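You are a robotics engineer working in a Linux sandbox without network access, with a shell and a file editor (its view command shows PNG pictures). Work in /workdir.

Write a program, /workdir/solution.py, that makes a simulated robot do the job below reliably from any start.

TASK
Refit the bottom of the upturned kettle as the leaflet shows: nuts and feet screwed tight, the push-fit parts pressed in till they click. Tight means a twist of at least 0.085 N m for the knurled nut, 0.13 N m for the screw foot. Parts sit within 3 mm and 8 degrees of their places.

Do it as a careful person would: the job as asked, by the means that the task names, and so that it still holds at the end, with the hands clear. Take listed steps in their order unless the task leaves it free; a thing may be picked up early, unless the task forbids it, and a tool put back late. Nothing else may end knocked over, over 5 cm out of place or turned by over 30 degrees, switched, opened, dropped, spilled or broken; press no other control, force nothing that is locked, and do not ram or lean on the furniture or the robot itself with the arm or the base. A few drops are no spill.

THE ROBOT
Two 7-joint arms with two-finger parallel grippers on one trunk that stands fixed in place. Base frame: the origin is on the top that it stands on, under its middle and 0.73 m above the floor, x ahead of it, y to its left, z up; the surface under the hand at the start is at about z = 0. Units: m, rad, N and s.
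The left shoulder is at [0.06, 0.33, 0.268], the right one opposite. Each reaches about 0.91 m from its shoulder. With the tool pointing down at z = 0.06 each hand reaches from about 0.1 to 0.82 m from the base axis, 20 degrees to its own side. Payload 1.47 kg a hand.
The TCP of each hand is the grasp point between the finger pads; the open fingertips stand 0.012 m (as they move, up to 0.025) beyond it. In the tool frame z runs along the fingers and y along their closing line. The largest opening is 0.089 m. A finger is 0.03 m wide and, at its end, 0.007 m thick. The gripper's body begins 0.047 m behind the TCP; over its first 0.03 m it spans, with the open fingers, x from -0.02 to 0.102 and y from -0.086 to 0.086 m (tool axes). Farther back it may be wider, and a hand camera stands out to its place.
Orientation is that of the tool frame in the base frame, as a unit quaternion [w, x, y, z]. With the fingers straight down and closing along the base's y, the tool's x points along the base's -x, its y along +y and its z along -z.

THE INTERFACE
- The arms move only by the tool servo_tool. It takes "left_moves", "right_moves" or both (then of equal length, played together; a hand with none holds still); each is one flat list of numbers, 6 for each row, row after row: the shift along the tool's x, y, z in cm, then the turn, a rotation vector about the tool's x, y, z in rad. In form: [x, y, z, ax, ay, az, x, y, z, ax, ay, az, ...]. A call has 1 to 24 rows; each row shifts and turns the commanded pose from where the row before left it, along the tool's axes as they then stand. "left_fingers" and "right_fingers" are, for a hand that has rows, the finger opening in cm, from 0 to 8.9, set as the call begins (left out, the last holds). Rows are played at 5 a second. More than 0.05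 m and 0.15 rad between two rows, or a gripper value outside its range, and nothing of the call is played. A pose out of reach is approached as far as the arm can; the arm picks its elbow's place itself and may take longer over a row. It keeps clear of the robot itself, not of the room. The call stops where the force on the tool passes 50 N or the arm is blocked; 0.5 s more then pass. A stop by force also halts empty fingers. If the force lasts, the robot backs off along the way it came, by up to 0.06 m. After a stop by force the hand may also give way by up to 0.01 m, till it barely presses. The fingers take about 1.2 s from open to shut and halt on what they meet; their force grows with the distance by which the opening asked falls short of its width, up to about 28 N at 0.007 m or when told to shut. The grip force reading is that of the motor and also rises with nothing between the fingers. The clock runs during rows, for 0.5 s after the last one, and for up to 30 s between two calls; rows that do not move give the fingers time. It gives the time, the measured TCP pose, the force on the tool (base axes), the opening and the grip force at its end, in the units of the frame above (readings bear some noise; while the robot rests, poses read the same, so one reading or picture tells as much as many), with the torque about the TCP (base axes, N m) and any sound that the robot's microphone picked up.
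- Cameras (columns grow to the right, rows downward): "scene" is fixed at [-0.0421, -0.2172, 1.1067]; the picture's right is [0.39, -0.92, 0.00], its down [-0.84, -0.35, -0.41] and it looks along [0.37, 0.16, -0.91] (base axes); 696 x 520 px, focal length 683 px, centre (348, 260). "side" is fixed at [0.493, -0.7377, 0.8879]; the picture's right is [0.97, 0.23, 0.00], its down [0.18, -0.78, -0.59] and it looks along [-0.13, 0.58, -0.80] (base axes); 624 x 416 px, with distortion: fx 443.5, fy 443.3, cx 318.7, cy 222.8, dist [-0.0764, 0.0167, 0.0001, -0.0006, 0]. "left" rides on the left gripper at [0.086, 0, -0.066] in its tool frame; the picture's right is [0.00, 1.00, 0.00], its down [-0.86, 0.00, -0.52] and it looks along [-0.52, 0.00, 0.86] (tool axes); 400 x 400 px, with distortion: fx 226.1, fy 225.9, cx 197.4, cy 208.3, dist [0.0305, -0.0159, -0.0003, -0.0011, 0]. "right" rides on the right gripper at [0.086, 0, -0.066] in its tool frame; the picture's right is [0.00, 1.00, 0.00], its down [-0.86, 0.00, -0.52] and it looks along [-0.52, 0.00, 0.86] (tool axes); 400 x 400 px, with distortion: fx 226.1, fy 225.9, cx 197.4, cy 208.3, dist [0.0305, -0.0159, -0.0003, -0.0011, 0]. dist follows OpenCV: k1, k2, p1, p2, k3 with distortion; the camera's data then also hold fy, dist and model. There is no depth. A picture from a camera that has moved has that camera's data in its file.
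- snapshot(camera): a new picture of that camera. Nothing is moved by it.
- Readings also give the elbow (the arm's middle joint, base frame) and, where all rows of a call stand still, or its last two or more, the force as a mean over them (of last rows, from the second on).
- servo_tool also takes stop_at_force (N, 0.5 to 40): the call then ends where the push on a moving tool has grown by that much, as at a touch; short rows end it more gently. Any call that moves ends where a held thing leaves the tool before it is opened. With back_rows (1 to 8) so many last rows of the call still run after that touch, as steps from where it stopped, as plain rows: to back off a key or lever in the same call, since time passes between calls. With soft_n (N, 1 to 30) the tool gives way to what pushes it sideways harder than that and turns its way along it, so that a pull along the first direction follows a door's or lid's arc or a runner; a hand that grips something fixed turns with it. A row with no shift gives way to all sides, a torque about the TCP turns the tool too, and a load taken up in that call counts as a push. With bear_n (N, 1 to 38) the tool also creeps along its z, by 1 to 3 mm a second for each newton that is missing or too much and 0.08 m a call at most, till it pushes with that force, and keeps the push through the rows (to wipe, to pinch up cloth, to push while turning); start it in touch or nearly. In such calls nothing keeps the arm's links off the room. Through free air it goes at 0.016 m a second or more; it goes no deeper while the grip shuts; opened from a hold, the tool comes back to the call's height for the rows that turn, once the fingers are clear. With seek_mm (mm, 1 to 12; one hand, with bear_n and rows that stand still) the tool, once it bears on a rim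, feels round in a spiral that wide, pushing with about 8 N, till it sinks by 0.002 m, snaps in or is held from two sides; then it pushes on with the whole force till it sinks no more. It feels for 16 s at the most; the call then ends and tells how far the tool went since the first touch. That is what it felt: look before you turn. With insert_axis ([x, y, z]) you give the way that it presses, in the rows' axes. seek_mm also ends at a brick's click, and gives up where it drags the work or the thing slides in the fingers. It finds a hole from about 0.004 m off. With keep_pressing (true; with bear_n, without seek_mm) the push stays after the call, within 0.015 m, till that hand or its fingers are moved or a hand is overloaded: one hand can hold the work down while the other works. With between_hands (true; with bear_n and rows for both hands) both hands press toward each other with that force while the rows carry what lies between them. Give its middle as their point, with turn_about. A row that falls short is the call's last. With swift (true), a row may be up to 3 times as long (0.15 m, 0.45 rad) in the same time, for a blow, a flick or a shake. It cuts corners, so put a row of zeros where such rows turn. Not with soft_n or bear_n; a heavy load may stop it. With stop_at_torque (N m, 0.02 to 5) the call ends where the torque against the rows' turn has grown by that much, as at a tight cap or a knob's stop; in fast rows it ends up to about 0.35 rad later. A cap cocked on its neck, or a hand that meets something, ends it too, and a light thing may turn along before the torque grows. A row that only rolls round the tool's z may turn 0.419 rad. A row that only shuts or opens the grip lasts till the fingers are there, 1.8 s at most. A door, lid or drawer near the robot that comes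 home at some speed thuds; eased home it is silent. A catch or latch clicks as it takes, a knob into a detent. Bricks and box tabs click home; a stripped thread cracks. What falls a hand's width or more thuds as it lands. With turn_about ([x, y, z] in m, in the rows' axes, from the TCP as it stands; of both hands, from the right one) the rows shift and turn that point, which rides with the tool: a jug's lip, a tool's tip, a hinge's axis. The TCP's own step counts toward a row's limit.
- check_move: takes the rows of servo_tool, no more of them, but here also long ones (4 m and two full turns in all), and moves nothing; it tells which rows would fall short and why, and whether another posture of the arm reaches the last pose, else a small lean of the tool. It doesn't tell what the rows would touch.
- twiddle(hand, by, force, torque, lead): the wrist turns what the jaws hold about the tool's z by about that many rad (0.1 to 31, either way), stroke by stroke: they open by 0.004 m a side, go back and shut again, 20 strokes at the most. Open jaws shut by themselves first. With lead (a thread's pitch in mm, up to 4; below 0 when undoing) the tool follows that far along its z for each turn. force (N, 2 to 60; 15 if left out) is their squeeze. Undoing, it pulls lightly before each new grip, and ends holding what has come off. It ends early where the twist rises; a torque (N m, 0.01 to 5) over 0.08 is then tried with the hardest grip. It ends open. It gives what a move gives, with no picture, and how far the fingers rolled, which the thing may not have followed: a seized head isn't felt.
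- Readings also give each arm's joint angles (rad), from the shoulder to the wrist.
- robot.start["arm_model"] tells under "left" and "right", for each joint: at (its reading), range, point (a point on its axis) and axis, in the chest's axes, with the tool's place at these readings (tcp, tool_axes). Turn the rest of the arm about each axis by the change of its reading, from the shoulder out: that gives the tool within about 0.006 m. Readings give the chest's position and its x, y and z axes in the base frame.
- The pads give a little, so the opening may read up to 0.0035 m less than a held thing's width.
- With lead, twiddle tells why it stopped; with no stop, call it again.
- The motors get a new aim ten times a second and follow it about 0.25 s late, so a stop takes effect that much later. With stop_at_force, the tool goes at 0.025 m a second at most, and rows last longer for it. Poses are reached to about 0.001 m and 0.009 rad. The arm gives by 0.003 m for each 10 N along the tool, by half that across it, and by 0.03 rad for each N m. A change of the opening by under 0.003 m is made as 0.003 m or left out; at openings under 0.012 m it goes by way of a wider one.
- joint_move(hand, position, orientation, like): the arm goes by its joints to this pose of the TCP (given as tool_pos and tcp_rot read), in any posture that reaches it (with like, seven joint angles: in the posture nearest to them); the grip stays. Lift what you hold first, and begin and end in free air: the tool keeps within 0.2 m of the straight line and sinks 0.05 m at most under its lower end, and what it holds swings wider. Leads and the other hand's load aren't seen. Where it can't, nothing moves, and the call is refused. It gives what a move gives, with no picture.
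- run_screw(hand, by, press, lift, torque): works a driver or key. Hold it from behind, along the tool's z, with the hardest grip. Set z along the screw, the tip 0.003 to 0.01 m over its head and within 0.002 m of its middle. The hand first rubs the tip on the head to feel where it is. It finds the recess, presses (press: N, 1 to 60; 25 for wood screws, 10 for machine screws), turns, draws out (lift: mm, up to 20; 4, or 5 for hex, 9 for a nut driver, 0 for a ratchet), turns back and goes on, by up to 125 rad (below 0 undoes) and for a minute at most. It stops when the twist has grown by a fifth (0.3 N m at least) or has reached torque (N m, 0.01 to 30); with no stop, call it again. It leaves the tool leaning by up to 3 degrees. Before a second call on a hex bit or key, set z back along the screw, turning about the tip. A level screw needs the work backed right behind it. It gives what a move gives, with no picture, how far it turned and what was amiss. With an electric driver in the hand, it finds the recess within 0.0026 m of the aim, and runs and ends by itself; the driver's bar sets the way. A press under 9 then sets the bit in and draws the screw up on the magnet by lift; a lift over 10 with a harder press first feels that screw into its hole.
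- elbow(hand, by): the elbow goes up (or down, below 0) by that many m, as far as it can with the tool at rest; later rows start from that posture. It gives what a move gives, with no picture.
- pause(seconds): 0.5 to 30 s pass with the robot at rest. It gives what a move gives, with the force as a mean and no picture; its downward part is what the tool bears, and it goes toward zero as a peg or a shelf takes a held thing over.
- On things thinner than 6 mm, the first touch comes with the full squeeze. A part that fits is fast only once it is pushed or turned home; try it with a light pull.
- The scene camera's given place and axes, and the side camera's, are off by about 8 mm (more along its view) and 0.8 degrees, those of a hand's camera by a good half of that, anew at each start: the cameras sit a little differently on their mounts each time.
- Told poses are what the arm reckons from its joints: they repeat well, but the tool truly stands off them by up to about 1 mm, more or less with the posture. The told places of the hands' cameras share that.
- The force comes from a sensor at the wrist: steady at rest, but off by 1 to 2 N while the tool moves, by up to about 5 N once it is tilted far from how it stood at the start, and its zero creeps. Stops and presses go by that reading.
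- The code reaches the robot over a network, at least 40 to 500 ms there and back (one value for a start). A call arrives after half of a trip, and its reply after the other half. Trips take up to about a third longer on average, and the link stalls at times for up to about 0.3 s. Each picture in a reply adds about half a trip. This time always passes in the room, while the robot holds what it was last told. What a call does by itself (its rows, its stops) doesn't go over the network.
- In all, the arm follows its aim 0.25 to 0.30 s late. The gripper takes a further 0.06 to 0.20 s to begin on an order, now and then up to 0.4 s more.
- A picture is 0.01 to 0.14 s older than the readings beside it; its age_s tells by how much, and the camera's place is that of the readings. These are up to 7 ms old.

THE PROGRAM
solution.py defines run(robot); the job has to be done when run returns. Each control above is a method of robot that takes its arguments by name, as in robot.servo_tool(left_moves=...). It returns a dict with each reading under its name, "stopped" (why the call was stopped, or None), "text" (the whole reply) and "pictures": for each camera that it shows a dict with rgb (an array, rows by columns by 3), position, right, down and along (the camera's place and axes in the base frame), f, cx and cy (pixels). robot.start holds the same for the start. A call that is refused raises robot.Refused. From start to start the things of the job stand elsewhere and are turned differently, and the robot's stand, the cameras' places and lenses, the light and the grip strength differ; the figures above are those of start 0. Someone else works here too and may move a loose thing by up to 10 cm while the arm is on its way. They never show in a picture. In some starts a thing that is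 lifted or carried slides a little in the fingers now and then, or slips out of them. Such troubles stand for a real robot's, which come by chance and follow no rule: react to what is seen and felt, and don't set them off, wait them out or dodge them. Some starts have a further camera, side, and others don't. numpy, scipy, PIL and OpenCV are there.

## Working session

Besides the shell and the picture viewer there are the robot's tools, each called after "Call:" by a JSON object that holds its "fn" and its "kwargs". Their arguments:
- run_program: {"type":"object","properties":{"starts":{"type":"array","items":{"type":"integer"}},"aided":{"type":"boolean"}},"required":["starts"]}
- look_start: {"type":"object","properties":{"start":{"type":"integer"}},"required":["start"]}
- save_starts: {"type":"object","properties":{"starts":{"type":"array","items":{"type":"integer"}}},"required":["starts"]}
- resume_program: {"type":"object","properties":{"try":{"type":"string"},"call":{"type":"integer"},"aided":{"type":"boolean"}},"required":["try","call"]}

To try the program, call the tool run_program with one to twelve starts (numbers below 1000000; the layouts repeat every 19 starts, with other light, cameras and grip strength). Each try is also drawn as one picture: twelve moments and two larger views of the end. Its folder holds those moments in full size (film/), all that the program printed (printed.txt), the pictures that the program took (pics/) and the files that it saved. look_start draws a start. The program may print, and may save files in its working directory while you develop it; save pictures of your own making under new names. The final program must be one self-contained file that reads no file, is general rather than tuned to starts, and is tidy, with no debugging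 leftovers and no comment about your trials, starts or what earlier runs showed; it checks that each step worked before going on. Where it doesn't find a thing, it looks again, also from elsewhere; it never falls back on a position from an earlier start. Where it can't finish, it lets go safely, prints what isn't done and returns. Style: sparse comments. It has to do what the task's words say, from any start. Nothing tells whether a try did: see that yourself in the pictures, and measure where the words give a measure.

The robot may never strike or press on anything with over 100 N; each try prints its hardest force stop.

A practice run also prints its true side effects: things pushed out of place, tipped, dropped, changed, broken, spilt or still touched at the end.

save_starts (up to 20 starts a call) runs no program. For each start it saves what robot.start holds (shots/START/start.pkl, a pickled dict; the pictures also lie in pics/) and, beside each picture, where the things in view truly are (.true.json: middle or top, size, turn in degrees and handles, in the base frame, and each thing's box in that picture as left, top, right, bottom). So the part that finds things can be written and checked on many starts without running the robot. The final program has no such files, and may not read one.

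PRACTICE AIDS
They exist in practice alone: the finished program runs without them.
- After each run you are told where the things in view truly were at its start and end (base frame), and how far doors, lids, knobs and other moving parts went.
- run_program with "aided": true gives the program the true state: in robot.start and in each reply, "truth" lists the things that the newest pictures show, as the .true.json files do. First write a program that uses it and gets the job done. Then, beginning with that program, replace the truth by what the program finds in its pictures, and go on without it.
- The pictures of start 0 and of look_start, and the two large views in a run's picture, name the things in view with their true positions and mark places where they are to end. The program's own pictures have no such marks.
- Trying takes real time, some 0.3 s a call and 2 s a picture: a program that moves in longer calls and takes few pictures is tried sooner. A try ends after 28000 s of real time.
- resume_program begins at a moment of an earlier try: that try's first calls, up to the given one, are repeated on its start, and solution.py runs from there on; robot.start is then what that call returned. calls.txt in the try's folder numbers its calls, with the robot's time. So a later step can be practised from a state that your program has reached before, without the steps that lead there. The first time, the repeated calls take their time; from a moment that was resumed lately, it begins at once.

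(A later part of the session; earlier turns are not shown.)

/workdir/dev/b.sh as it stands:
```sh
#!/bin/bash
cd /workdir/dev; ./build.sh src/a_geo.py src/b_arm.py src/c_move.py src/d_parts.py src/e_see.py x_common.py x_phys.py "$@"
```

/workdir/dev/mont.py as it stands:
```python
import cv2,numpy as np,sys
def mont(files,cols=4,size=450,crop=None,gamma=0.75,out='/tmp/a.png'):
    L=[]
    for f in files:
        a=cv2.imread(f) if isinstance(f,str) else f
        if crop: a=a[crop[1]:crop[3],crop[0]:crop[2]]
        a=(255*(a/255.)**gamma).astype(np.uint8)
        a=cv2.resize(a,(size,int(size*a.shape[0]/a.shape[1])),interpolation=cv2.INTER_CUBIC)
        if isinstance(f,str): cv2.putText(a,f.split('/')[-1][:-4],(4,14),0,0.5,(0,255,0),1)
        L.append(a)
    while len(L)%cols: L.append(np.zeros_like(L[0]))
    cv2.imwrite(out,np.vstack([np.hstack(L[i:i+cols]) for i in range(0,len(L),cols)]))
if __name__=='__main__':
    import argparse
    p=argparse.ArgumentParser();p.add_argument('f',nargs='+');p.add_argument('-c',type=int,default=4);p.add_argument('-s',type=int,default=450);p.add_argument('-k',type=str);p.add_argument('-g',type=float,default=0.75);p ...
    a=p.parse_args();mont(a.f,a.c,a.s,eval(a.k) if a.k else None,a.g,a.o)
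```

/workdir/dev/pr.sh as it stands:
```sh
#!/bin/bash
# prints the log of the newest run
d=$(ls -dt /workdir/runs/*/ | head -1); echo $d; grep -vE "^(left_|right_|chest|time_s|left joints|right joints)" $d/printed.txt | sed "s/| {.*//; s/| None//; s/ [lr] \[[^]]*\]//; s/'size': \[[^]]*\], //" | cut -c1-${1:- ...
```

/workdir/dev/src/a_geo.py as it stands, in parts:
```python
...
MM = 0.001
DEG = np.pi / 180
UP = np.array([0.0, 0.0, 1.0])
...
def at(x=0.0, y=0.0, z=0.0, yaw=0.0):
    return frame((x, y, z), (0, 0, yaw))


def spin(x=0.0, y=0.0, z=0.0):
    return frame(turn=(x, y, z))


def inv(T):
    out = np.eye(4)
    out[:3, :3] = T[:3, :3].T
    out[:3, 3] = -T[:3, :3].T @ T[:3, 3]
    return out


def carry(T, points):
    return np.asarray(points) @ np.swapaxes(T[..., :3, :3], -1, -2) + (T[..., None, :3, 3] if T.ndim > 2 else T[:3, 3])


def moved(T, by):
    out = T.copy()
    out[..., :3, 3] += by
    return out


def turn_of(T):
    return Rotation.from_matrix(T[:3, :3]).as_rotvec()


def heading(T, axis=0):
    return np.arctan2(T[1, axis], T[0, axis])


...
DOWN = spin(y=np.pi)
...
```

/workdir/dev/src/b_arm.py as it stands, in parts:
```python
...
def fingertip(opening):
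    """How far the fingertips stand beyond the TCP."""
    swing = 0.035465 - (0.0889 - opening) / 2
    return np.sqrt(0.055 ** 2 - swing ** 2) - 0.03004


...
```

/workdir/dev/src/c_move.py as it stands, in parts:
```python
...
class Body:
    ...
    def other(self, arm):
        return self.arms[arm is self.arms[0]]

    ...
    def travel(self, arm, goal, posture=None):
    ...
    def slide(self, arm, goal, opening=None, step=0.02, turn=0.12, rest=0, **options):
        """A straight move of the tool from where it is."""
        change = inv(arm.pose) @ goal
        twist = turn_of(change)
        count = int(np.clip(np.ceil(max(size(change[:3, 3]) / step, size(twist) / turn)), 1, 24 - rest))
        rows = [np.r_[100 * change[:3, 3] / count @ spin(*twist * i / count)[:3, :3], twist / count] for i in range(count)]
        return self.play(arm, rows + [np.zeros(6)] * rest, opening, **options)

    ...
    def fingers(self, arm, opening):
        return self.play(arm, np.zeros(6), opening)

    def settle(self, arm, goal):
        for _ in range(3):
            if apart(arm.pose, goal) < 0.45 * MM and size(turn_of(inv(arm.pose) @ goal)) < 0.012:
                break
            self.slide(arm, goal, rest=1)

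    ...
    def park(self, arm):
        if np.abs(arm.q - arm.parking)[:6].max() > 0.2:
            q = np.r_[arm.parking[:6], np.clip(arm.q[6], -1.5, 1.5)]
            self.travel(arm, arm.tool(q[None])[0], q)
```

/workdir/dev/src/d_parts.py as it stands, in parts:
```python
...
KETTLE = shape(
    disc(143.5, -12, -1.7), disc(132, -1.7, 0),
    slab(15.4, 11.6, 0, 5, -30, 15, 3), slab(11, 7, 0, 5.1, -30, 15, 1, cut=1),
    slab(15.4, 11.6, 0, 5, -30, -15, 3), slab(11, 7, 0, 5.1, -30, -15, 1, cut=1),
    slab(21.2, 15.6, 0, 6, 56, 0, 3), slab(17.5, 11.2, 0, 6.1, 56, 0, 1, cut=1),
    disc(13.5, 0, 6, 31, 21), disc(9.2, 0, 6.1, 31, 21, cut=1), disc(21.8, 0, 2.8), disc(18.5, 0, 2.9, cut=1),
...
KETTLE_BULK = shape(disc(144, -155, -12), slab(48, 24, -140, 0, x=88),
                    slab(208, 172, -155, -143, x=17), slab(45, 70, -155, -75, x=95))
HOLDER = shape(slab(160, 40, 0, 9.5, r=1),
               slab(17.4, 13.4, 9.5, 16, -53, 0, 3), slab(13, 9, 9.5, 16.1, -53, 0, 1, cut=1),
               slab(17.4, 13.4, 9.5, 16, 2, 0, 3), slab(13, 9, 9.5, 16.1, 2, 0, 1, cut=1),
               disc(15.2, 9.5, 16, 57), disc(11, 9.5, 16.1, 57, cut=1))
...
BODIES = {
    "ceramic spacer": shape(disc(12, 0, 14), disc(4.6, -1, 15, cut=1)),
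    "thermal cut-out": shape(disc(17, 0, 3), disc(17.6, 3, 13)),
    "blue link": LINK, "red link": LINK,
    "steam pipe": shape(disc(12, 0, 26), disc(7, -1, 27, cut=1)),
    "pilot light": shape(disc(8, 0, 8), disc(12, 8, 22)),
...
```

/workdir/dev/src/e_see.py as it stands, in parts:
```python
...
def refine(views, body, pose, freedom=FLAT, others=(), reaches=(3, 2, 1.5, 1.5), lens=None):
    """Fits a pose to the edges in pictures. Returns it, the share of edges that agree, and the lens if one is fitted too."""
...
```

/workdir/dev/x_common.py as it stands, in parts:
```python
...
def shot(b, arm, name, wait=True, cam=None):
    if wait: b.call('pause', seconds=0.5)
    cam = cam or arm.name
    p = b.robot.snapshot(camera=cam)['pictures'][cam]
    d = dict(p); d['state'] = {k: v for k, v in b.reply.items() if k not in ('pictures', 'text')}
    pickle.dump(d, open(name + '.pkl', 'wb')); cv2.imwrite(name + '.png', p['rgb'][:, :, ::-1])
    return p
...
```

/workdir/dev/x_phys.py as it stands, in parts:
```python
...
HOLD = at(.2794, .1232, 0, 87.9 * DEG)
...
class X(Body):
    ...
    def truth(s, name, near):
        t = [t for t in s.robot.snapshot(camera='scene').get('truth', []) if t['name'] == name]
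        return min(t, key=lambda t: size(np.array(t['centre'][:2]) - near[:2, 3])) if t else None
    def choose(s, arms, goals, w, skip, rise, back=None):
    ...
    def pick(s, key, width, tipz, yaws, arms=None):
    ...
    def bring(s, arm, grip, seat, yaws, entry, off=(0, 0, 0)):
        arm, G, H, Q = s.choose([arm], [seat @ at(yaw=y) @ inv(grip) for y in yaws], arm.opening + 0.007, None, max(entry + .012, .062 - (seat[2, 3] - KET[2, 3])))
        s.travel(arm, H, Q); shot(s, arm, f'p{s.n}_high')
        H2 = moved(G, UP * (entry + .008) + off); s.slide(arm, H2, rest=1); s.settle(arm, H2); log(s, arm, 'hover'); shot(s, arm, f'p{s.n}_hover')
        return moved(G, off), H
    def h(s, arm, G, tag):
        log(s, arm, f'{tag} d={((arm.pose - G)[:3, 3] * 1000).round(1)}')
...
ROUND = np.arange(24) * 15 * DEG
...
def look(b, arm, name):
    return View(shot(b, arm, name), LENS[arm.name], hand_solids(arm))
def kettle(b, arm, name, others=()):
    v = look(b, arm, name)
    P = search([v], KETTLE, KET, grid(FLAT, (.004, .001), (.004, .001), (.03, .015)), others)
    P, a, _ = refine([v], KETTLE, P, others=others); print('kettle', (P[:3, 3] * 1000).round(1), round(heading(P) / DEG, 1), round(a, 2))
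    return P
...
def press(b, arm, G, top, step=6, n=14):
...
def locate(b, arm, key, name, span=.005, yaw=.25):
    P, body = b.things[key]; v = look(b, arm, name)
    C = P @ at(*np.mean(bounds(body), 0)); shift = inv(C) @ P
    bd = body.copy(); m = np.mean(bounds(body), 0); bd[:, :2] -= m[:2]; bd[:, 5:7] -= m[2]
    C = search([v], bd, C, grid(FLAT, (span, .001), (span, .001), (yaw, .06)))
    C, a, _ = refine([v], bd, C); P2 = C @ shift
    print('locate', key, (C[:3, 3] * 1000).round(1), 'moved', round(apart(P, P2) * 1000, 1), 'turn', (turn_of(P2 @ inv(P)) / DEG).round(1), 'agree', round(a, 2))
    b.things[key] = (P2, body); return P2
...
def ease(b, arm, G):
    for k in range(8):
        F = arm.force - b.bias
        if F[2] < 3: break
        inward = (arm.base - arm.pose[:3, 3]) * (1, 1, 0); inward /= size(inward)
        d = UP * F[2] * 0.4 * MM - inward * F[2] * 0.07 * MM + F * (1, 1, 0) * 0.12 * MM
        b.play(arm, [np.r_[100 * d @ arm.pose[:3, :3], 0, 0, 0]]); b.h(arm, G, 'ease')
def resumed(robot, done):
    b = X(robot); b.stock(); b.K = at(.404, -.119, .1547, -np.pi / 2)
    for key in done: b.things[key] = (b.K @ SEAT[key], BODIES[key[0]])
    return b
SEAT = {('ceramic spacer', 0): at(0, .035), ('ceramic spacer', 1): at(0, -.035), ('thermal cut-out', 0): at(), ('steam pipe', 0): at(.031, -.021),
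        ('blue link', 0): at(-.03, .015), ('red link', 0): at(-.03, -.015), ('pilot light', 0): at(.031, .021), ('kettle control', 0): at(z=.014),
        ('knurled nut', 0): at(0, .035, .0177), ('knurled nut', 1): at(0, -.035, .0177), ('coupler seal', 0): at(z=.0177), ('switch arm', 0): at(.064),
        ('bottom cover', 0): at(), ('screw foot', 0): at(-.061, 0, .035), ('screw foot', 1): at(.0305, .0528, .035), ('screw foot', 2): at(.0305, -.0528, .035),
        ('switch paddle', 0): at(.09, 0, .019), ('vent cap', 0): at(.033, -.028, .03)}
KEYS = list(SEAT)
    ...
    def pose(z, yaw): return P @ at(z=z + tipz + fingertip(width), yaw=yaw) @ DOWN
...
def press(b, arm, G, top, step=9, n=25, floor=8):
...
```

View /tmp/a.png

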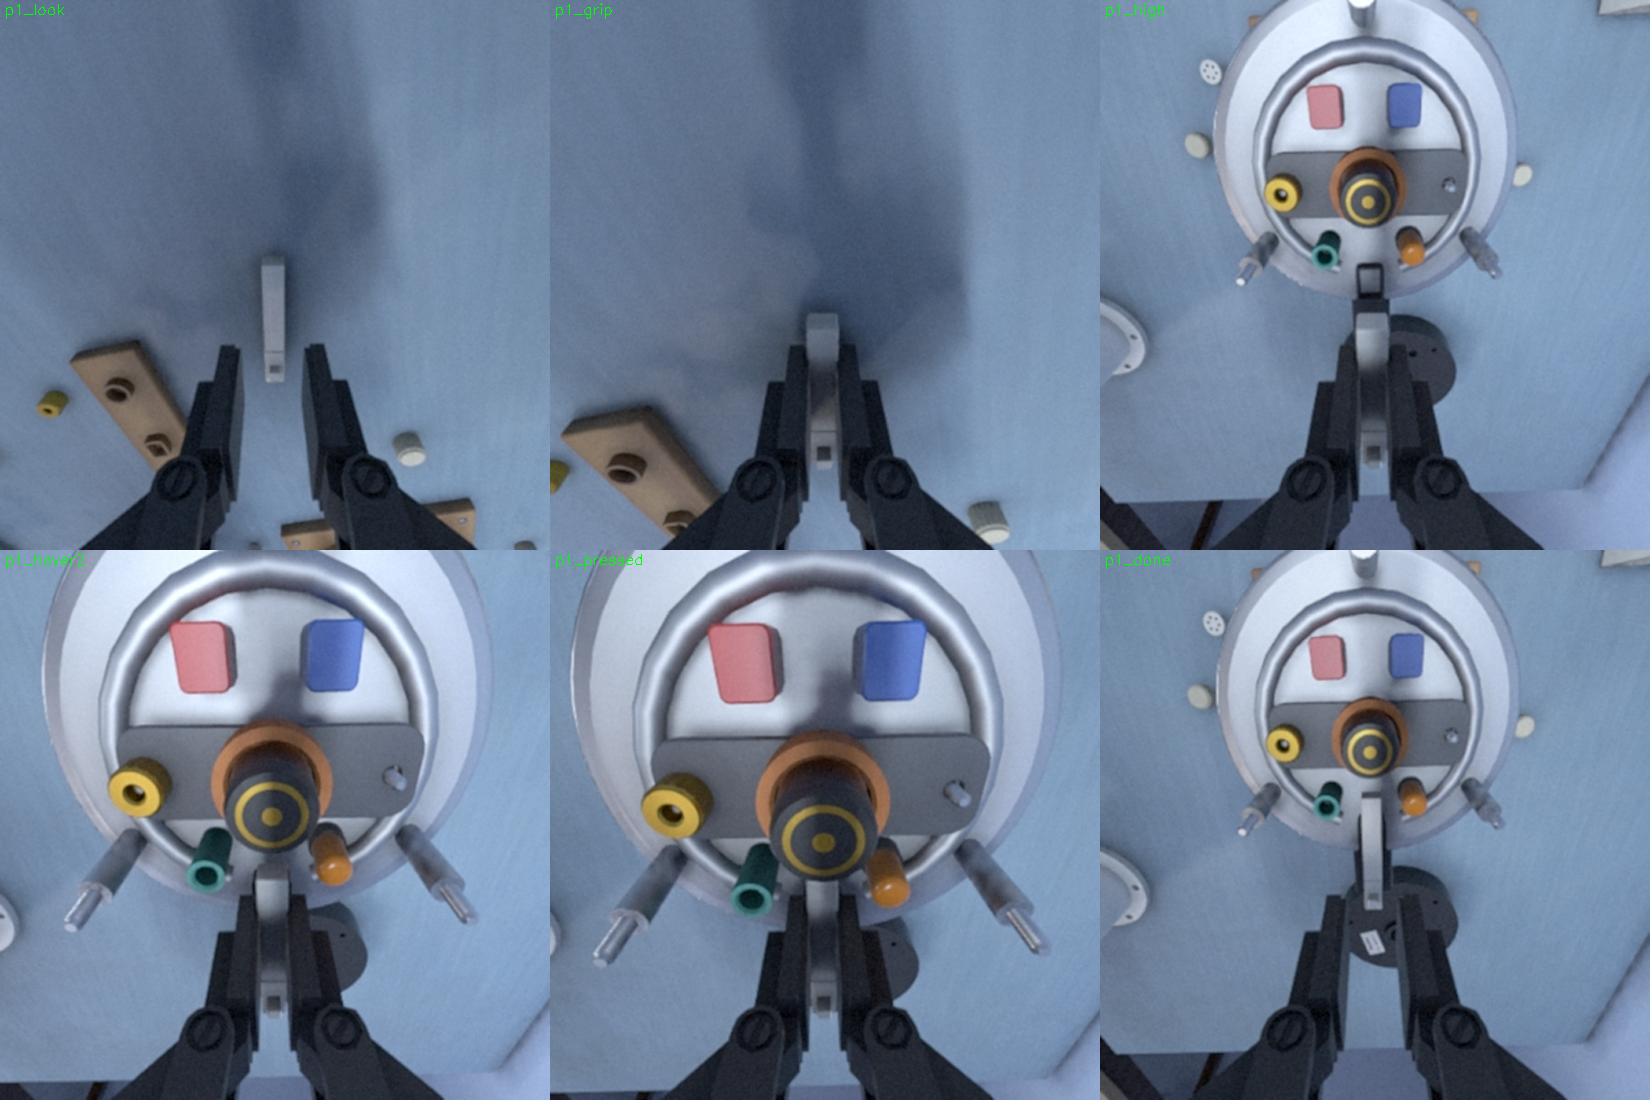

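```bash
cd /workdir/dev; cat > x12.py <<'E'
DONE = KEYS[:8] + [('knurled nut', 1), ('coupler seal', 0), ('switch arm', 0)]
def run(robot):
    b = resumed(robot, DONE); arm = b.arms[1]; key = ('bottom cover', 0); body = BODIES[key[0]]
    b.K = kettle(b, arm, 'k0')
    P = b.things[key][0]; w = .05
    arm, G, H, Q = b.choose(b.arms, [P @ at(z=.037 + fingertip(.0356), yaw=y) @ DOWN for y in ROUND], w, key, .05); g = inv(P) @ G
    b.park(b.other(arm)); b.fingers(arm, w); b.travel(arm, H, Q); P = locate(b, arm, key, 'c_look', .004, .06); G = P @ g
    b.slide(arm, G, step=.01, rest=1); b.settle(arm, G); b.fingers(arm, 0); b.h(arm, G, 'grip'); P = locate(b, arm, key, 'c_grip', .002, .02); grip = inv(arm.pose) @ P
    b.slide(arm, moved(G, UP * .06), rest=2); b.h(arm, G, 'lift'); v = look(b, arm, 'c_lift'); b.things.pop(key)
    P2, a, _ = refine([v], body, arm.pose @ grip, np.eye(6)); print('in hand', (inv(grip) @ inv(arm.pose) @ P2)[:3, 3] * 1000, turn_of(inv(grip) @ inv(arm.pose) @ P2) / DEG, a)
    arm.load = np.array([np.r_[carry(grip, (.055 * np.cos(a), .055 * np.sin(a), .018)), .022] for a in ROUND[::2]])
    seat = b.K @ SEAT[key]; G = seat @ inv(grip); b.travel(arm, moved(G, UP * .075)); v = look(b, arm, 'c_high')
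    P2, a, _ = refine([v], body, arm.pose @ grip, np.eye(6)); print('in hand', (inv(grip) @ inv(arm.pose) @ P2)[:3, 3] * 1000, turn_of(inv(grip) @ inv(arm.pose) @ P2) / DEG, a)
    print(b.truth(key[0], seat), show(seat))
    b.slide(arm, moved(G, UP * .048), rest=1); b.settle(arm, moved(G, UP * .048)); b.bias = arm.force; shot(b, arm, 'c_48')
    b.slide(arm, moved(G, UP * .016), step=.004, stop_at_force=3); b.h(arm, G, 'down'); b.settle(arm, moved(G, UP * .016)); b.h(arm, G, 'hover'); shot(b, arm, 'c_16'); print(b.truth(key[0], seat), turn_of(inv(G) @ arm.pose) / DEG)
    b.slide(arm, moved(G, -UP * .002), step=.003, stop_at_force=3); b.h(arm, G, 'down'); press(b, arm, G, 8, step=4, n=5); shot(b, arm, 'c_down'); print(b.truth(key[0], seat))
def show(T): return f'{(T[:3,3]*1000).round(2)} yaw {heading(T)/DEG:.2f}'
E
./b.sh x12.py
```

```text
952 /workdir/solution.py
```

Call:
{"fn": "resume_program", "kwargs": {"try": "026_start0", "call": 1306, "aided": true}}

```text
start 0: the program ran to its end; ended at 1327 s after 40 calls; force stops 0; side effects: kb cover is still touched; picture: runs/027_start0/film.png
truly, at the start (base frame, m): thermal cut-out middle [0.341, 0.034, 0.007], turned 96.0 degrees; kettle control middle [0.505, 0.136, 0.015], turned -36.0 degrees; ceramic spacer middle [0.23, 0.23, 0.007], turned 144.0 degrees; ceramic spacer middle [0.296, -0.007, 0.007], turned 106.0 degrees; steam pipe middle [0.4, 0.036, 0.013], turned -5.0 degrees; coupler seal middle [0.18, -0.408, 0.006], turned -16.0 degrees; bottom cover middle [0.434, -0.388, 0.022], turned 106.0 degrees; knurled nut middle [0.601, -0.087, 0.006], turned -82.0 degrees; knurled nut middle [0.229, 0.173, 0.006], turned 2.0 degrees; red link middle [0.459, 0.261, 0.006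], turned 6.0 degrees; blue link middle [0.329, 0.298, 0.006], turned 57.0 degrees; pilot light middle [0.111, -0.103, 0.006], turned 177.0 degrees; switch arm middle [0.394, 0.155, 0.005], turned -126.0 degrees; switch paddle middle [0.14, 0.134, 0.006], turned 155.0 degrees; screw foot middle [0.442, 0.061, 0.007], turned 136.0 degrees; screw foot middle [0.546, -0.153, 0.007], turned -35.0 degrees
truly, at the end (base frame, m): kettle control middle [0.405, -0.121, 0.182], turned -90.0 degrees; steam pipe middle [0.384, -0.152, 0.167], turned -22.0 degrees; coupler seal middle [0.405, -0.121, 0.177], turned -143.0 degrees; bottom cover middle [0.405, -0.122, 0.177], turned -90.0 degrees; knurled nut middle [0.37, -0.122, 0.177], turned -17.0 degrees; knurled nut middle [0.229, 0.173, 0.006], turned 2.0 degrees; red link middle [0.39, -0.092, 0.166], turned -89.0 degrees; blue link middle [0.42, -0.092, 0.166], turned -90.0 degrees; pilot light middle [0.426, -0.153, 0.166], turned -44.0 degrees; switch arm middle [0.405, -0.186, 0.167], turned -90.0 degrees; switch paddle middle [0.14, 0.134, 0.006], turned 155.0 degrees; screw foot middle [0.442, 0.061, 0.007], turned 136.0 degrees; screw foot middle [0.546, -0.153, 0.007], turned -35.0 degrees; screw foot middle [0.257, -0.121, 0.007], turned 26.0 degrees; vent cap middle [0.285, -0.068, 0.007], turned 108.0 degrees; kettle body middle [0.405, -0.144, 0.106], turned -90.0 degrees
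kettle [ 404.9 -122.4  154.7] -90.1 0.57
choose right 0.09 gap 60.0
locate ('bottom cover', 0) [ 433.6 -388.3   22.5] moved 0.3 turn [ 0.  0. -0.] agree 0.82
grip d=[ 0.  -0.6  1. ] 1297.9 r [ 433.6 -388.9   62.2] w 34.8 g 27.8 F [-0.1 -0.2  0. ] M [ 0.05  0.11 -0.01] | None | {"right joints allow a turn about the tool's z of": [4.189, -1.745]}
locate ('bottom cover', 0) [ 433.9 -388.7   22.5] moved 0.5 turn [0.  0.  0.1] agree 0.67
lift d=[-0.2  0.3 59.7] 1300.8 r [ 433.4 -388.   120.9] w 34.8 g 27.3 F [ 0.  -0.3 -1.6] M [ 0.02  0.02 -0.02] | None | {"right joints allow a turn about the tool's z of": [4.363, -1.92]}
in hand [ 0.03902304  0.08614147 -0.19166216] [ 0.13035762  0.07476074 -0.14791242] 0.6893694
in hand [ 0.28939889  0.79123455 -0.12769177] [0.52591945 0.22617919 0.04342353] 0.67550063
{'name': 'bottom cover', 'centre': [0.405, -0.123, 0.252], 'size': [0.147, 0.147, 0.044], 'yaw': -90.0, 'tilt': 0, 'foot_top_z': [0.229, 0.274]} [ 404.94 -122.4   154.7 ] yaw -90.15
down d=[-0.4 -0.1 15.4] 1316.5 r [ 405.  -122.5  232.3] w 34.8 g 28.0 F [ 0.  -0.2 -1.3] M [ 0.01  0.03 -0.01] | None | {"right joints allow a turn about the tool's z of": [1.047, -5.934]}
hover d=[ 0.1 -0.2 16.6] 1319.8 r [ 405.5 -122.6  233.5] w 34.8 g 28.0 F [ 0.1 -0.3 -1.3] M [ 0.04  0.04 -0.01] | None | {"right joints allow a turn about the tool's z of": [1.047, -5.934]}
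{'name': 'bottom cover', 'centre': [0.405, -0.123, 0.194], 'size': [0.147, 0.147, 0.044], 'yaw': -90.0, 'tilt': 0, 'foot_top_z': [0.171, 0.216]} [-0.14965553  0.02509633  0.06853319]
down d=[-0.2  0.2  0.2] 1323.6 r [ 405.2 -122.2  217.1] w 34.8 g 28.0 F [ 0.4 -0.1 -0.3] M [-0.01  0.03 -0.01] | stopped in row 7 (right hand): the force on the tool changed by as much as was asked; the commanded pose now lies on the row's line, as far along as the tool got | {"right joints allow a turn about the tool's z of": [1.047, -5.934]}
press d=[-0.1  0.2  0.2] 1324.4 r [ 405.3 -122.2  217.1] w 34.8 g 28.4 F [-0.4 -0.6  2. ] M [ 0.    0.06 -0.01] | None | {"right joints allow a turn about the tool's z of": [1.047, -5.934]}
press d=[-0.1  0.2  0.2] 1325.2 r [ 405.3 -122.2  217.1] w 34.8 g 28.3 F [ 0.1 -0.2  5.2] M [-0.03  0.13 -0.02] | None | {"right joints allow a turn about the tool's z of": [1.047, -5.934]}
{'name': 'bottom cover', 'centre': [0.405, -0.122, 0.177], 'size': [0.147, 0.147, 0.044], 'yaw': -90.0, 'tilt': 0, 'foot_top_z': [0.155, 0.2]}
```

```bash
cd /workdir; dev/pr.sh; cd runs/027_start0; tail -22 calls.txt | tr '\n' ';'; python3 ../../dev/mont.py c_look.png c_grip.png c_high.png c_48.png c_16.png c_down.png -c 3 -s 550
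```

```text
/workdir/runs/027_start0/
kettle [ 404.9 -122.4  154.7] -90.1 0.57
choose right 0.09 gap 60.0
locate ('bottom cover', 0) [ 433.6 -388.3   22.5] moved 0.3 turn [ 0.  0. -0.] agree 0.82
grip d=[ 0.  -0.6  1. ] 1297.9 w 34.8 g 27.8 F [-0.1 -0.2  0. ] M [ 0.05  0.11 -0.01]  
locate ('bottom cover', 0) [ 433.9 -388.7   22.5] moved 0.5 turn [0.  0.  0.1] agree 0.67
lift d=[-0.2  0.3 59.7] 1300.8 w 34.8 g 27.3 F [ 0.  -0.3 -1.6] M [ 0.02  0.02 -0.02]  
in hand [ 0.03902304  0.08614147 -0.19166216] [ 0.13035762  0.07476074 -0.14791242] 0.6893694
in hand [ 0.28939889  0.79123455 -0.12769177] [0.52591945 0.22617919 0.04342353] 0.67550063
{'name': 'bottom cover', 'centre': [0.405, -0.123, 0.252], 'yaw': -90.0, 'tilt': 0, 'foot_top_z': [0.229, 0.274]} [ 404.94 -122.4   154.7 ] yaw -90.15
down d=[-0.4 -0.1 15.4] 1316.5 w 34.8 g 28.0 F [ 0.  -0.2 -1.3] M [ 0.01  0.03 -0.01]  
hover d=[ 0.1 -0.2 16.6] 1319.8 w 34.8 g 28.0 F [ 0.1 -0.3 -1.3] M [ 0.04  0.04 -0.01]  
{'name': 'bottom cover', 'centre': [0.405, -0.123, 0.194], 'yaw': -90.0, 'tilt': 0, 'foot_top_z': [0.171, 0.216]} [-0.14965553  0.02509633  0.06853319]
down d=[-0.2  0.2  0.2] 1323.6 w 34.8 g 28.0 F [ 0.4 -0.1 -0.3] M [-0.01  0.03 -0.01] | stopped in row 7 (right hand): the force on the tool changed by as much as was ask
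press d=[-0.1  0.2  0.2] 1324.4 w 34.8 g 28.4 F [-0.4 -0.6  2. ] M [ 0.    0.06 -0.01]  
press d=[-0.1  0.2  0.2] 1325.2 w 34.8 g 28.3 F [ 0.1 -0.2  5.2] M [-0.03  0.13 -0.02]  
{'name': 'bottom cover', 'centre': [0.405, -0.122, 0.177], 'yaw': -90.0, 'tilt': 0, 'foot_top_z': [0.155, 0.2]}
1325 1308.2 s joint_move;1326 1309.3 s pause;1327 1309.5 s snapshot;1328 1309.7 s snapshot;1329 1310.9 s servo_tool;1330 1312.0 s servo_tool;1331 1313.0 s servo_tool;1332 1314.1 s pause;1333 1314.2 s snapshot;1334 1316.5 s servo_tool;1335 1317.5 s servo_tool;1336 1318.6 s servo_tool;1337 1319.8 s servo_tool;1338 1320.9 s pause;1339 1321.0 s snapshot;1340 1321.2 s snapshot;1341 1323.6 s servo_tool;1342 1324.4 s servo_tool;1343 1325.2 s servo_tool;1344 1326.4 s pause;1345 1326.5 s snapshot;1346 1326.6 s snapshot;
```

View /tmp/a.png

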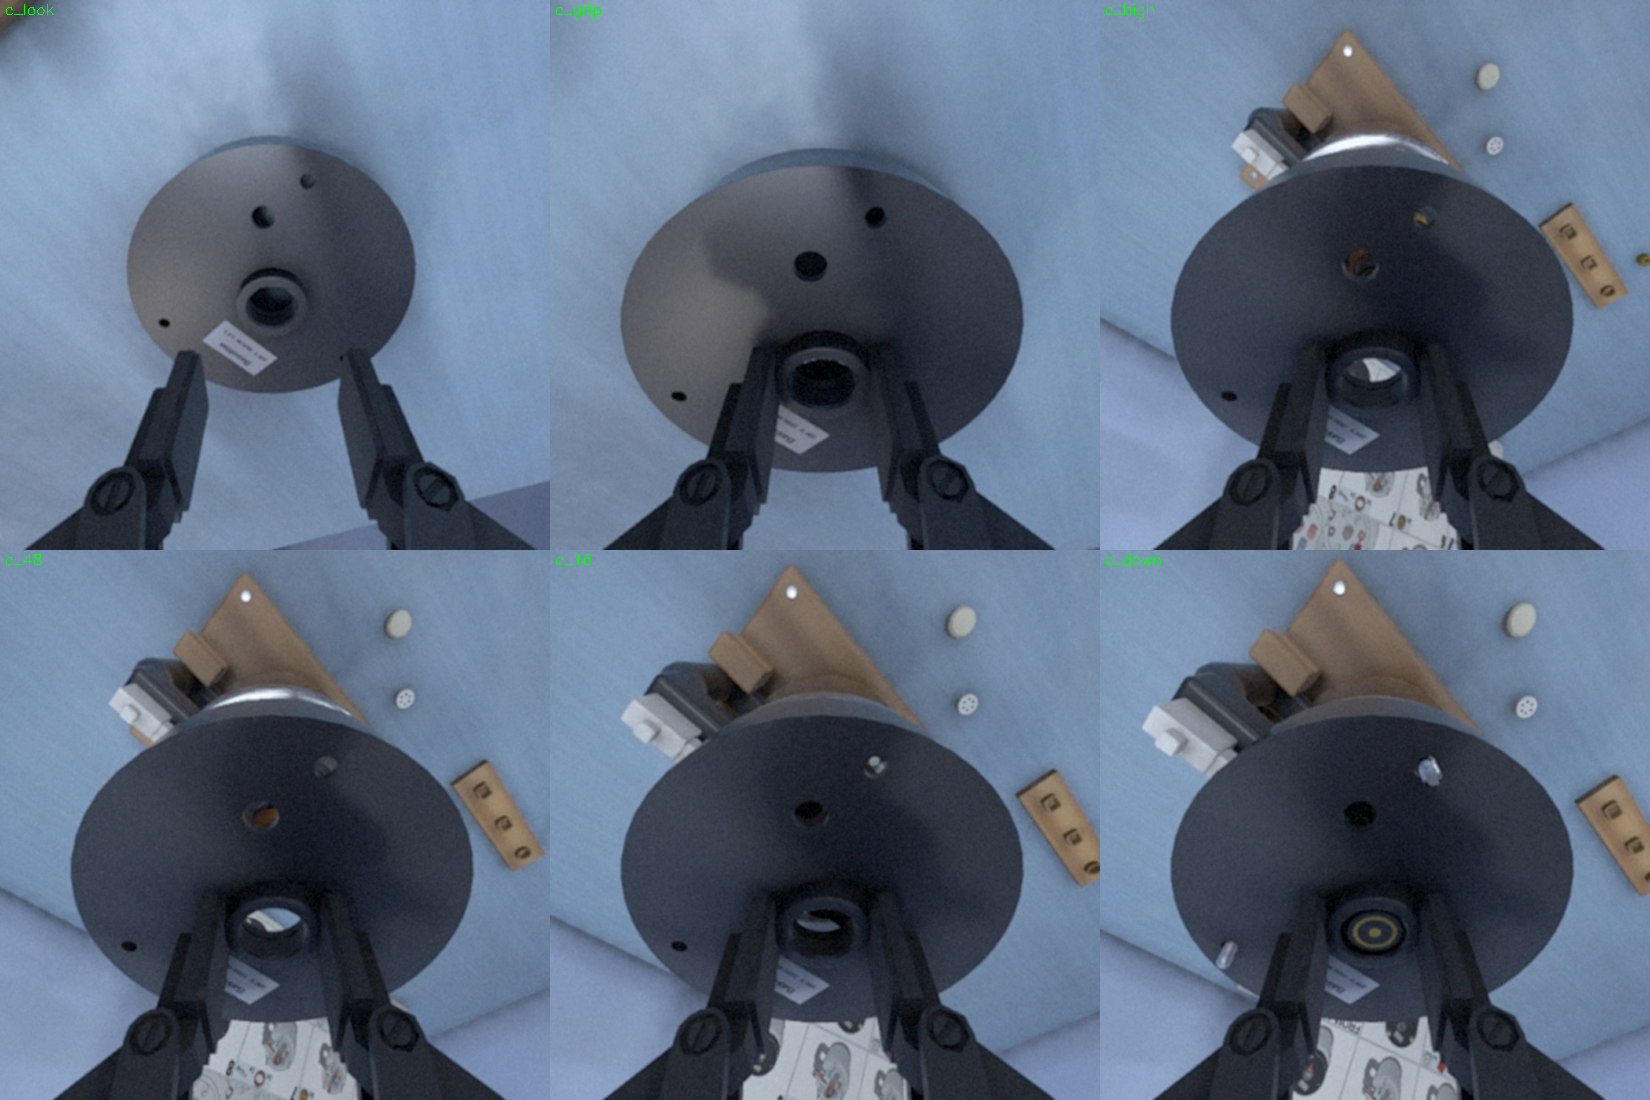

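```bash
cd /workdir/dev; cat > x12.py <<'E'
DONE = KEYS[:8] + [('knurled nut', 1), ('coupler seal', 0), ('switch arm', 0), ('bottom cover', 0)]
def run(robot):
    b = resumed(robot, DONE); arm = b.arms[1]; key = ('bottom cover', 0); body = BODIES[key[0]]
    b.K = at(.4049, -.1224, .1547, -90.15 * DEG); b.bias = np.array([0, -.3, -1.3]); G = arm.pose.copy(); ease(b, arm, G)
    for off in ((1, 0, 0), (-1, 0, 0), (0, 1.5, 0), (0, -2, 0), (0, 0, 1), (0, 0, -2), (0, 0, 0)):
        T = moved(G, (off[0] * MM, off[1] * MM, 0)) @ spin(z=off[2] * DEG)
        b.slide(arm, moved(arm.pose, UP * .016), step=.005, rest=1); b.settle(arm, moved(T, UP * .016)); b.h(arm, G, f'{off} {turn_of(inv(G) @ arm.pose)[2] / DEG:.1f}')
        b.slide(arm, moved(T, -UP * .002), step=.003, stop_at_force=3); b.h(arm, G, f'   down {turn_of(inv(G) @ arm.pose)[2] / DEG:.1f}')
    press(b, arm, G, 30); ease(b, arm, G); b.fingers(arm, .048); b.slide(arm, moved(G, UP * .06)); print(b.truth(key[0], G))
    b.K = locate(b, arm, key, 'c_done', .002, .03)
    b.fine = [(b.K, KETTLE_BULK), (b.K, KETTLE), (HOLD, HOLDER)]
    key = ('screw foot', 0); R = [arm]
    arm, grip, body = b.pick(key, .0186, .003, ROUND, R)
    G, H = b.bring(arm, grip, b.K @ SEAT[key], ROUND, .01)
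    b.settle(arm, moved(G, UP * .011)); b.bias = arm.force; b.h(arm, G, 'hover'); shot(b, arm, 'f_hover')
    b.slide(arm, moved(G, -UP * .002), step=.003, stop_at_force=3); b.h(arm, G, 'down'); press(b, arm, G, 6, step=3, n=4); shot(b, arm, 'f_down'); print(b.truth(key[0], G), arm.q)
E
./b.sh x12.py
```

```text
950 /workdir/solution.py
```

Call:
{"fn": "resume_program", "kwargs": {"try": "027_start0", "call": 1346, "aided": true}}

```text
start 0: the program ran to its end; ended at 1413 s after 79 calls; force stops 0; side effects: kb foot2 is still touched; picture: runs/028_start0/film.png
truly, at the start (base frame, m): thermal cut-out middle [0.341, 0.034, 0.007], turned 96.0 degrees; kettle control middle [0.505, 0.136, 0.015], turned -36.0 degrees; ceramic spacer middle [0.23, 0.23, 0.007], turned 144.0 degrees; ceramic spacer middle [0.296, -0.007, 0.007], turned 106.0 degrees; steam pipe middle [0.4, 0.036, 0.013], turned -5.0 degrees; coupler seal middle [0.18, -0.408, 0.006], turned -16.0 degrees; bottom cover middle [0.434, -0.388, 0.022], turned 106.0 degrees; knurled nut middle [0.601, -0.087, 0.006], turned -82.0 degrees; knurled nut middle [0.229, 0.173, 0.006], turned 2.0 degrees; red link middle [0.459, 0.261, 0.006], turned 6.0 degrees; blue link middle [0.329, 0.298, 0.006], turned 57.0 degrees; pilot light middle [0.111, -0.103, 0.006], turned 177.0 degrees; switch arm middle [0.394, 0.155, 0.005], turned -126.0 degrees; switch paddle middle [0.14, 0.134, 0.006], turned 155.0 degrees; screw foot middle [0.442, 0.061, 0.007], turned 136.0 degrees; screw foot middle [0.546, -0.153, 0.007], turned -35.0 degrees
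truly, at the end (base frame, m): kettle control middle [0.405, -0.121, 0.182], turned -90.0 degrees; steam pipe middle [0.384, -0.151, 0.167], turned -22.0 degrees; coupler seal middle [0.405, -0.12, 0.177], turned -143.0 degrees; bottom cover middle [0.404, -0.121, 0.177], turned -90.0 degrees; knurled nut middle [0.229, 0.173, 0.006], turned 2.0 degrees; pilot light middle [0.426, -0.152, 0.166], turned -44.0 degrees; switch arm middle [0.405, -0.185, 0.167], turned -90.0 degrees; switch paddle middle [0.14, 0.134, 0.006], turned 155.0 degrees; screw foot middle [0.442, 0.061, 0.007], turned 136.0 degrees; screw foot middle [0.546, -0.153, 0.007], turned -35.0 degrees; screw foot middle [0.405, -0.06, 0.202], turned 42.0 degrees; vent cap middle [0.285, -0.068, 0.007], turned 108.0 degrees; kettle body middle [0.405, -0.143, 0.106], turned -90.0 degrees; parts holder middle [0.279, 0.124, 0.008], turned -92.0 degrees; leaflet middle [0.67, 0.174, 0.133], turned -88.0 degrees
t joints allow a turn about the tool's z of": [0.873, -5.934]}
ease d=[-0.4  0.4 -2.1] 1372.2 r [ 404.9 -121.7  214.8] w 34.8 g 27.9 F [2.4 1.  1.4] M [ 0.06 -0.11 -0.01] | None | {"right joints allow a turn about the tool's z of": [0.873, -5.934]}
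{'name': 'bottom cover', 'centre': [0.404, -0.122, 0.177], 'size': [0.147, 0.147, 0.044], 'yaw': -90.0, 'tilt': 0, 'foot_top_z': [0.155, 0.2]}
locate ('bottom cover', 0) [ 404.1 -122.3  177.2] moved 3.3 turn [ 0.   0.  -0.4] agree 0.74
choose right 2.06 gap 13.4
at 1387.2 r [ 256.9 -121.2   27.8] w 30.3 g 0.1 F [ 0.2 -0.1 -0.6] M [-0.01  0.05 -0.01] | None | {"right joints allow a turn about the tool's z of": [0.698, -5.934]}
 err [ 0.2  -0.3  -0.16]
grip 1388.6 r [ 257.  -121.2   28.3] w 18.5 g 27.7 F [ 0.2 -0.2 -0.7] M [ 0.01  0.05 -0.01] | None | {"right joints allow a turn about the tool's z of": [0.698, -5.934]}
lift 1391.1 r [ 256.3 -121.    73.4] w 18.5 g 28.2 F [-0.2 -0.5 -1.2] M [ 0.05 -0.01 -0.01] | None | {"right joints allow a turn about the tool's z of": [0.873, -6.283]}
choose right 1.21 gap 3.3
hover 1402.7 r [404.9 -61.6 235.6] w 18.5 g 28.1 F [ 0.1 -0.1 -0.6] M [ 0.    0.03 -0.02] | None | {"right joints allow a turn about the tool's z of": [0.524, -5.585]}
hover d=[ 0.2 -0.3 11.1] 1406.0 r [404.6 -61.7 229.1] w 18.5 g 28.0 F [ 0.2 -0.2 -0.5] M [ 0.02  0.05 -0.01] | None | {"right joints allow a turn about the tool's z of": [0.524, -5.585]}
down d=[0.3 1.  4.6] 1409.0 r [404.7 -60.4 222.6] w 18.5 g 27.5 F [0.  0.  0.2] M [ 0.02  0.05 -0.02] | stopped in row 5 (right hand): the force on the tool changed by as much as was asked; the commanded pose now lies on the row's line, as far along as the tool got | {"right joints allow a turn about the tool's z of": [0.524, -5.585]}
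press d=[0.4 0.8 4.7] 1409.8 r [404.8 -60.6 222.7] w 18.5 g 27.5 F [-0.7  2.1  1.6] M [ 0.09  0.   -0.02] | None | {"right joints allow a turn about the tool's z of": [0.524, -5.585]}
press d=[0.2 0.8 4.6] 1410.7 r [404.6 -60.6 222.6] w 18.5 g 28.0 F [0.7 1.7 2.7] M [ 0.05 -0.04 -0.02] | None | {"right joints allow a turn about the tool's z of": [0.524, -5.585]}
press d=[0.2 0.8 4.6] 1411.5 r [404.6 -60.6 222.6] w 18.5 g 27.8 F [0.1 0.8 4.8] M [ 0.07 -0.03 -0.03] | None | {"right joints allow a turn about the tool's z of": [0.524, -5.585]}
{'name': 'screw foot', 'centre': [0.405, -0.06, 0.202], 'size': [0.019, 0.019, 0.014], 'yaw': 42.0, 'tilt': 0, 'foot_top_z': [0.195, 0.209]} [ 0.293 -0.115  0.36   2.18   0.045  1.058  2.48 ]
```

```bash
cd /workdir; dev/pr.sh; cd runs/028_start0; tail -1 calls.txt | tr '\n' ';'; python3 ../../dev/mont.py c_done.png p1_look.png p1_grip.png p1_high.png f_hover.png f_down.png -c 3 -s 550
```

```text
/workdir/runs/028_start0/
ease d=[-0.1  0.   0. ] 1327.5 w 34.8 g 27.9 F [ 0.  -0.3  0. ] M [ 0.01  0.   -0.02]  
(1, 0, 0) 0.0 d=[ 0.3 -0.1 15.3] 1332.2 w 34.8 g 28.2 F [ 0.1 -0.4 -1.5] M [ 0.04  0.03 -0.01]  
   down -0.0 d=[1.1 0.  0.2] 1334.3 w 34.8 g 27.8 F [-0.4 -0.4 -0.2] M [ 0.01  0.06 -0.03] | stopped in row 6 (right hand): the force on the tool changed by as much as wa
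(-1, 0, 0) -0.0 d=[-1.2  0.3 15.8] 1337.0 w 34.8 g 27.7 F [ 0.  -0.2 -1.4] M [ 0.02  0.02 -0.02]  
   down 0.0 d=[-0.3 -0.1  0.1] 1339.1 w 34.8 g 27.3 F [-0.1 -0.5 -0.2] M [ 0.03  0.06 -0.02] | stopped in row 6 (right hand): the force on the tool changed by as much as 
(0, 1.5, 0) 0.0 d=[-0.4  1.3 15.5] 1343.8 w 34.8 g 27.9 F [ 0.  -0.2 -1.5] M [ 0.01  0.03 -0.02]  
   down 0.0 d=[ 0.   1.5 -0.1] 1346.0 w 34.8 g 27.9 F [ 0.6 -1.  -0.4] M [ 0.04  0.06 -0.01] | stopped in row 6 (right hand): the force on the tool changed by as much as 
(0, -2, 0) 0.0 d=[ 0.7 -1.7 15.7] 1350.6 w 34.8 g 28.0 F [ 0.  -0.3 -1.3] M [ 0.03  0.02 -0.02]  
   down -0.0 d=[ 0.9 -2.1 13.7] 1351.8 w 34.8 g 27.7 F [ 0.1 -0.4 -1.4] M [ 0.04  0.04 -0.02] | stopped in row 3 (right hand): the force on the tool changed by as much as
(0, 0, 1) 1.0 d=[ 0.3 -0.1 16.2] 1354.5 w 34.8 g 27.1 F [ 0.  -0.3 -1.5] M [ 0.04  0.03 -0.02]  
   down 0.9 d=[ 0.3 -0.1 11.8] 1355.8 w 34.8 g 28.2 F [ 0.2  0.  -1.5] M [0.03 0.03 0.  ] | stopped in row 4 (right hand): the force on the tool changed by as much as was
(0, 0, -2) -2.1 d=[-0.1 -0.2 15.8] 1358.5 w 34.8 g 28.0 F [-0.1 -0.4 -1.4] M [ 0.04  0.01 -0.01]  
   down -2.2 d=[ 0.2  0.  13.2] 1359.8 w 34.8 g 28.1 F [ 0.  -0.3 -0.3] M [0.1  0.08 0.01] | stopped in row 3 (right hand): the force on the tool changed by as much as wa
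(0, 0, 0) 0.1 d=[ 0.   0.  16.4] 1362.4 w 34.8 g 28.1 F [ 0.  -0.2 -1.7] M [ 0.02  0.02 -0.02]  
   down 0.0 d=[0.  0.2 0. ] 1364.7 w 34.8 g 27.6 F [ 0.1 -0.3 -0.5] M [ 0.03  0.04 -0.02] | stopped in row 7 (right hand): the force on the tool changed by as much as was
press d=[0.  0.2 0. ] 1365.5 w 34.8 g 28.0 F [ 0.  -0.4  5. ] M [0.01 0.15 0.01]  
press d=[ 0.3  0.3 -0.1] 1366.3 w 34.8 g 28.3 F [-3.5 -2.2 13.1] M [ 0.01  0.19 -0.02]  
press d=[ 0.2  0.3 -0.2] 1367.2 w 34.8 g 28.3 F [-2.1 -1.6 17.2] M [0.04 0.19 0.  ]  
press d=[ 0.4  0.5 -1.7] 1368.0 w 34.8 g 28.0 F [-3.6 -2.  21.9] M [-0.01  0.17 -0.03]  
press d=[ 0.5  0.4 -2. ] 1368.8 w 34.8 g 27.9 F [-4.6 -0.7 25.8] M [ 0.04  0.23 -0.04]  
press d=[ 0.4  0.4 -2. ] 1369.6 w 34.8 g 27.6 F [-2.4 -1.8 27.5] M [0.04 0.29 0.02]  
ease d=[-0.4  0.3 -2.1] 1370.4 w 34.8 g 28.1 F [3.  1.3 4.8] M [ 0.07 -0.1  -0.02]  
ease d=[-0.3  0.4 -2.1] 1371.4 w 34.8 g 28.1 F [1.  0.4 2.3] M [ 0.08 -0.1  -0.03]  
ease d=[-0.4  0.4 -2.1] 1372.2 w 34.8 g 27.9 F [2.4 1.  1.4] M [ 0.06 -0.11 -0.01]  
{'name': 'bottom cover', 'centre': [0.404, -0.122, 0.177], 'yaw': -90.0, 'tilt': 0, 'foot_top_z': [0.155, 0.2]}
locate ('bottom cover', 0) [ 404.1 -122.3  177.2] moved 3.3 turn [ 0.   0.  -0.4] agree 0.74
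choose right 2.06 gap 13.4
at 1387.2 w 30.3 g 0.1 F [ 0.2 -0.1 -0.6] M [-0.01  0.05 -0.01]  
 err [ 0.2  -0.3  -0.16]
grip 1388.6 w 18.5 g 27.7 F [ 0.2 -0.2 -0.7] M [ 0.01  0.05 -0.01]  
lift 1391.1 w 18.5 g 28.2 F [-0.2 -0.5 -1.2] M [ 0.05 -0.01 -0.01]  
choose right 1.21 gap 3.3
hover 1402.7 w 18.5 g 28.1 F [ 0.1 -0.1 -0.6] M [ 0.    0.03 -0.02]  
hover d=[ 0.2 -0.3 11.1] 1406.0 w 18.5 g 28.0 F [ 0.2 -0.2 -0.5] M [ 0.02  0.05 -0.01]  
down d=[0.3 1.  4.6] 1409.0 w 18.5 g 27.5 F [0.  0.  0.2] M [ 0.02  0.05 -0.02] | stopped in row 5 (right hand): the force on the tool changed by as much as was asked; th
press d=[0.4 0.8 4.7] 1409.8 w 18.5 g 27.5 F [-0.7  2.1  1.6] M [ 0.09  0.   -0.02]  
press d=[0.2 0.8 4.6] 1410.7 w 18.5 g 28.0 F [0.7 1.7 2.7] M [ 0.05 -0.04 -0.02]  
press d=[0.2 0.8 4.6] 1411.5 w 18.5 g 27.8 F [0.1 0.8 4.8] M [ 0.07 -0.03 -0.03]  
{'name': 'screw foot', 'centre': [0.405, -0.06, 0.202], 'yaw': 42.0, 'tilt': 0, 'foot_top_z': [0.195, 0.209]} [ 0.293 -0.115  0.36   2.18   0.045  1.058  2.48 ]
1425 1412.9 s snapshot;
```

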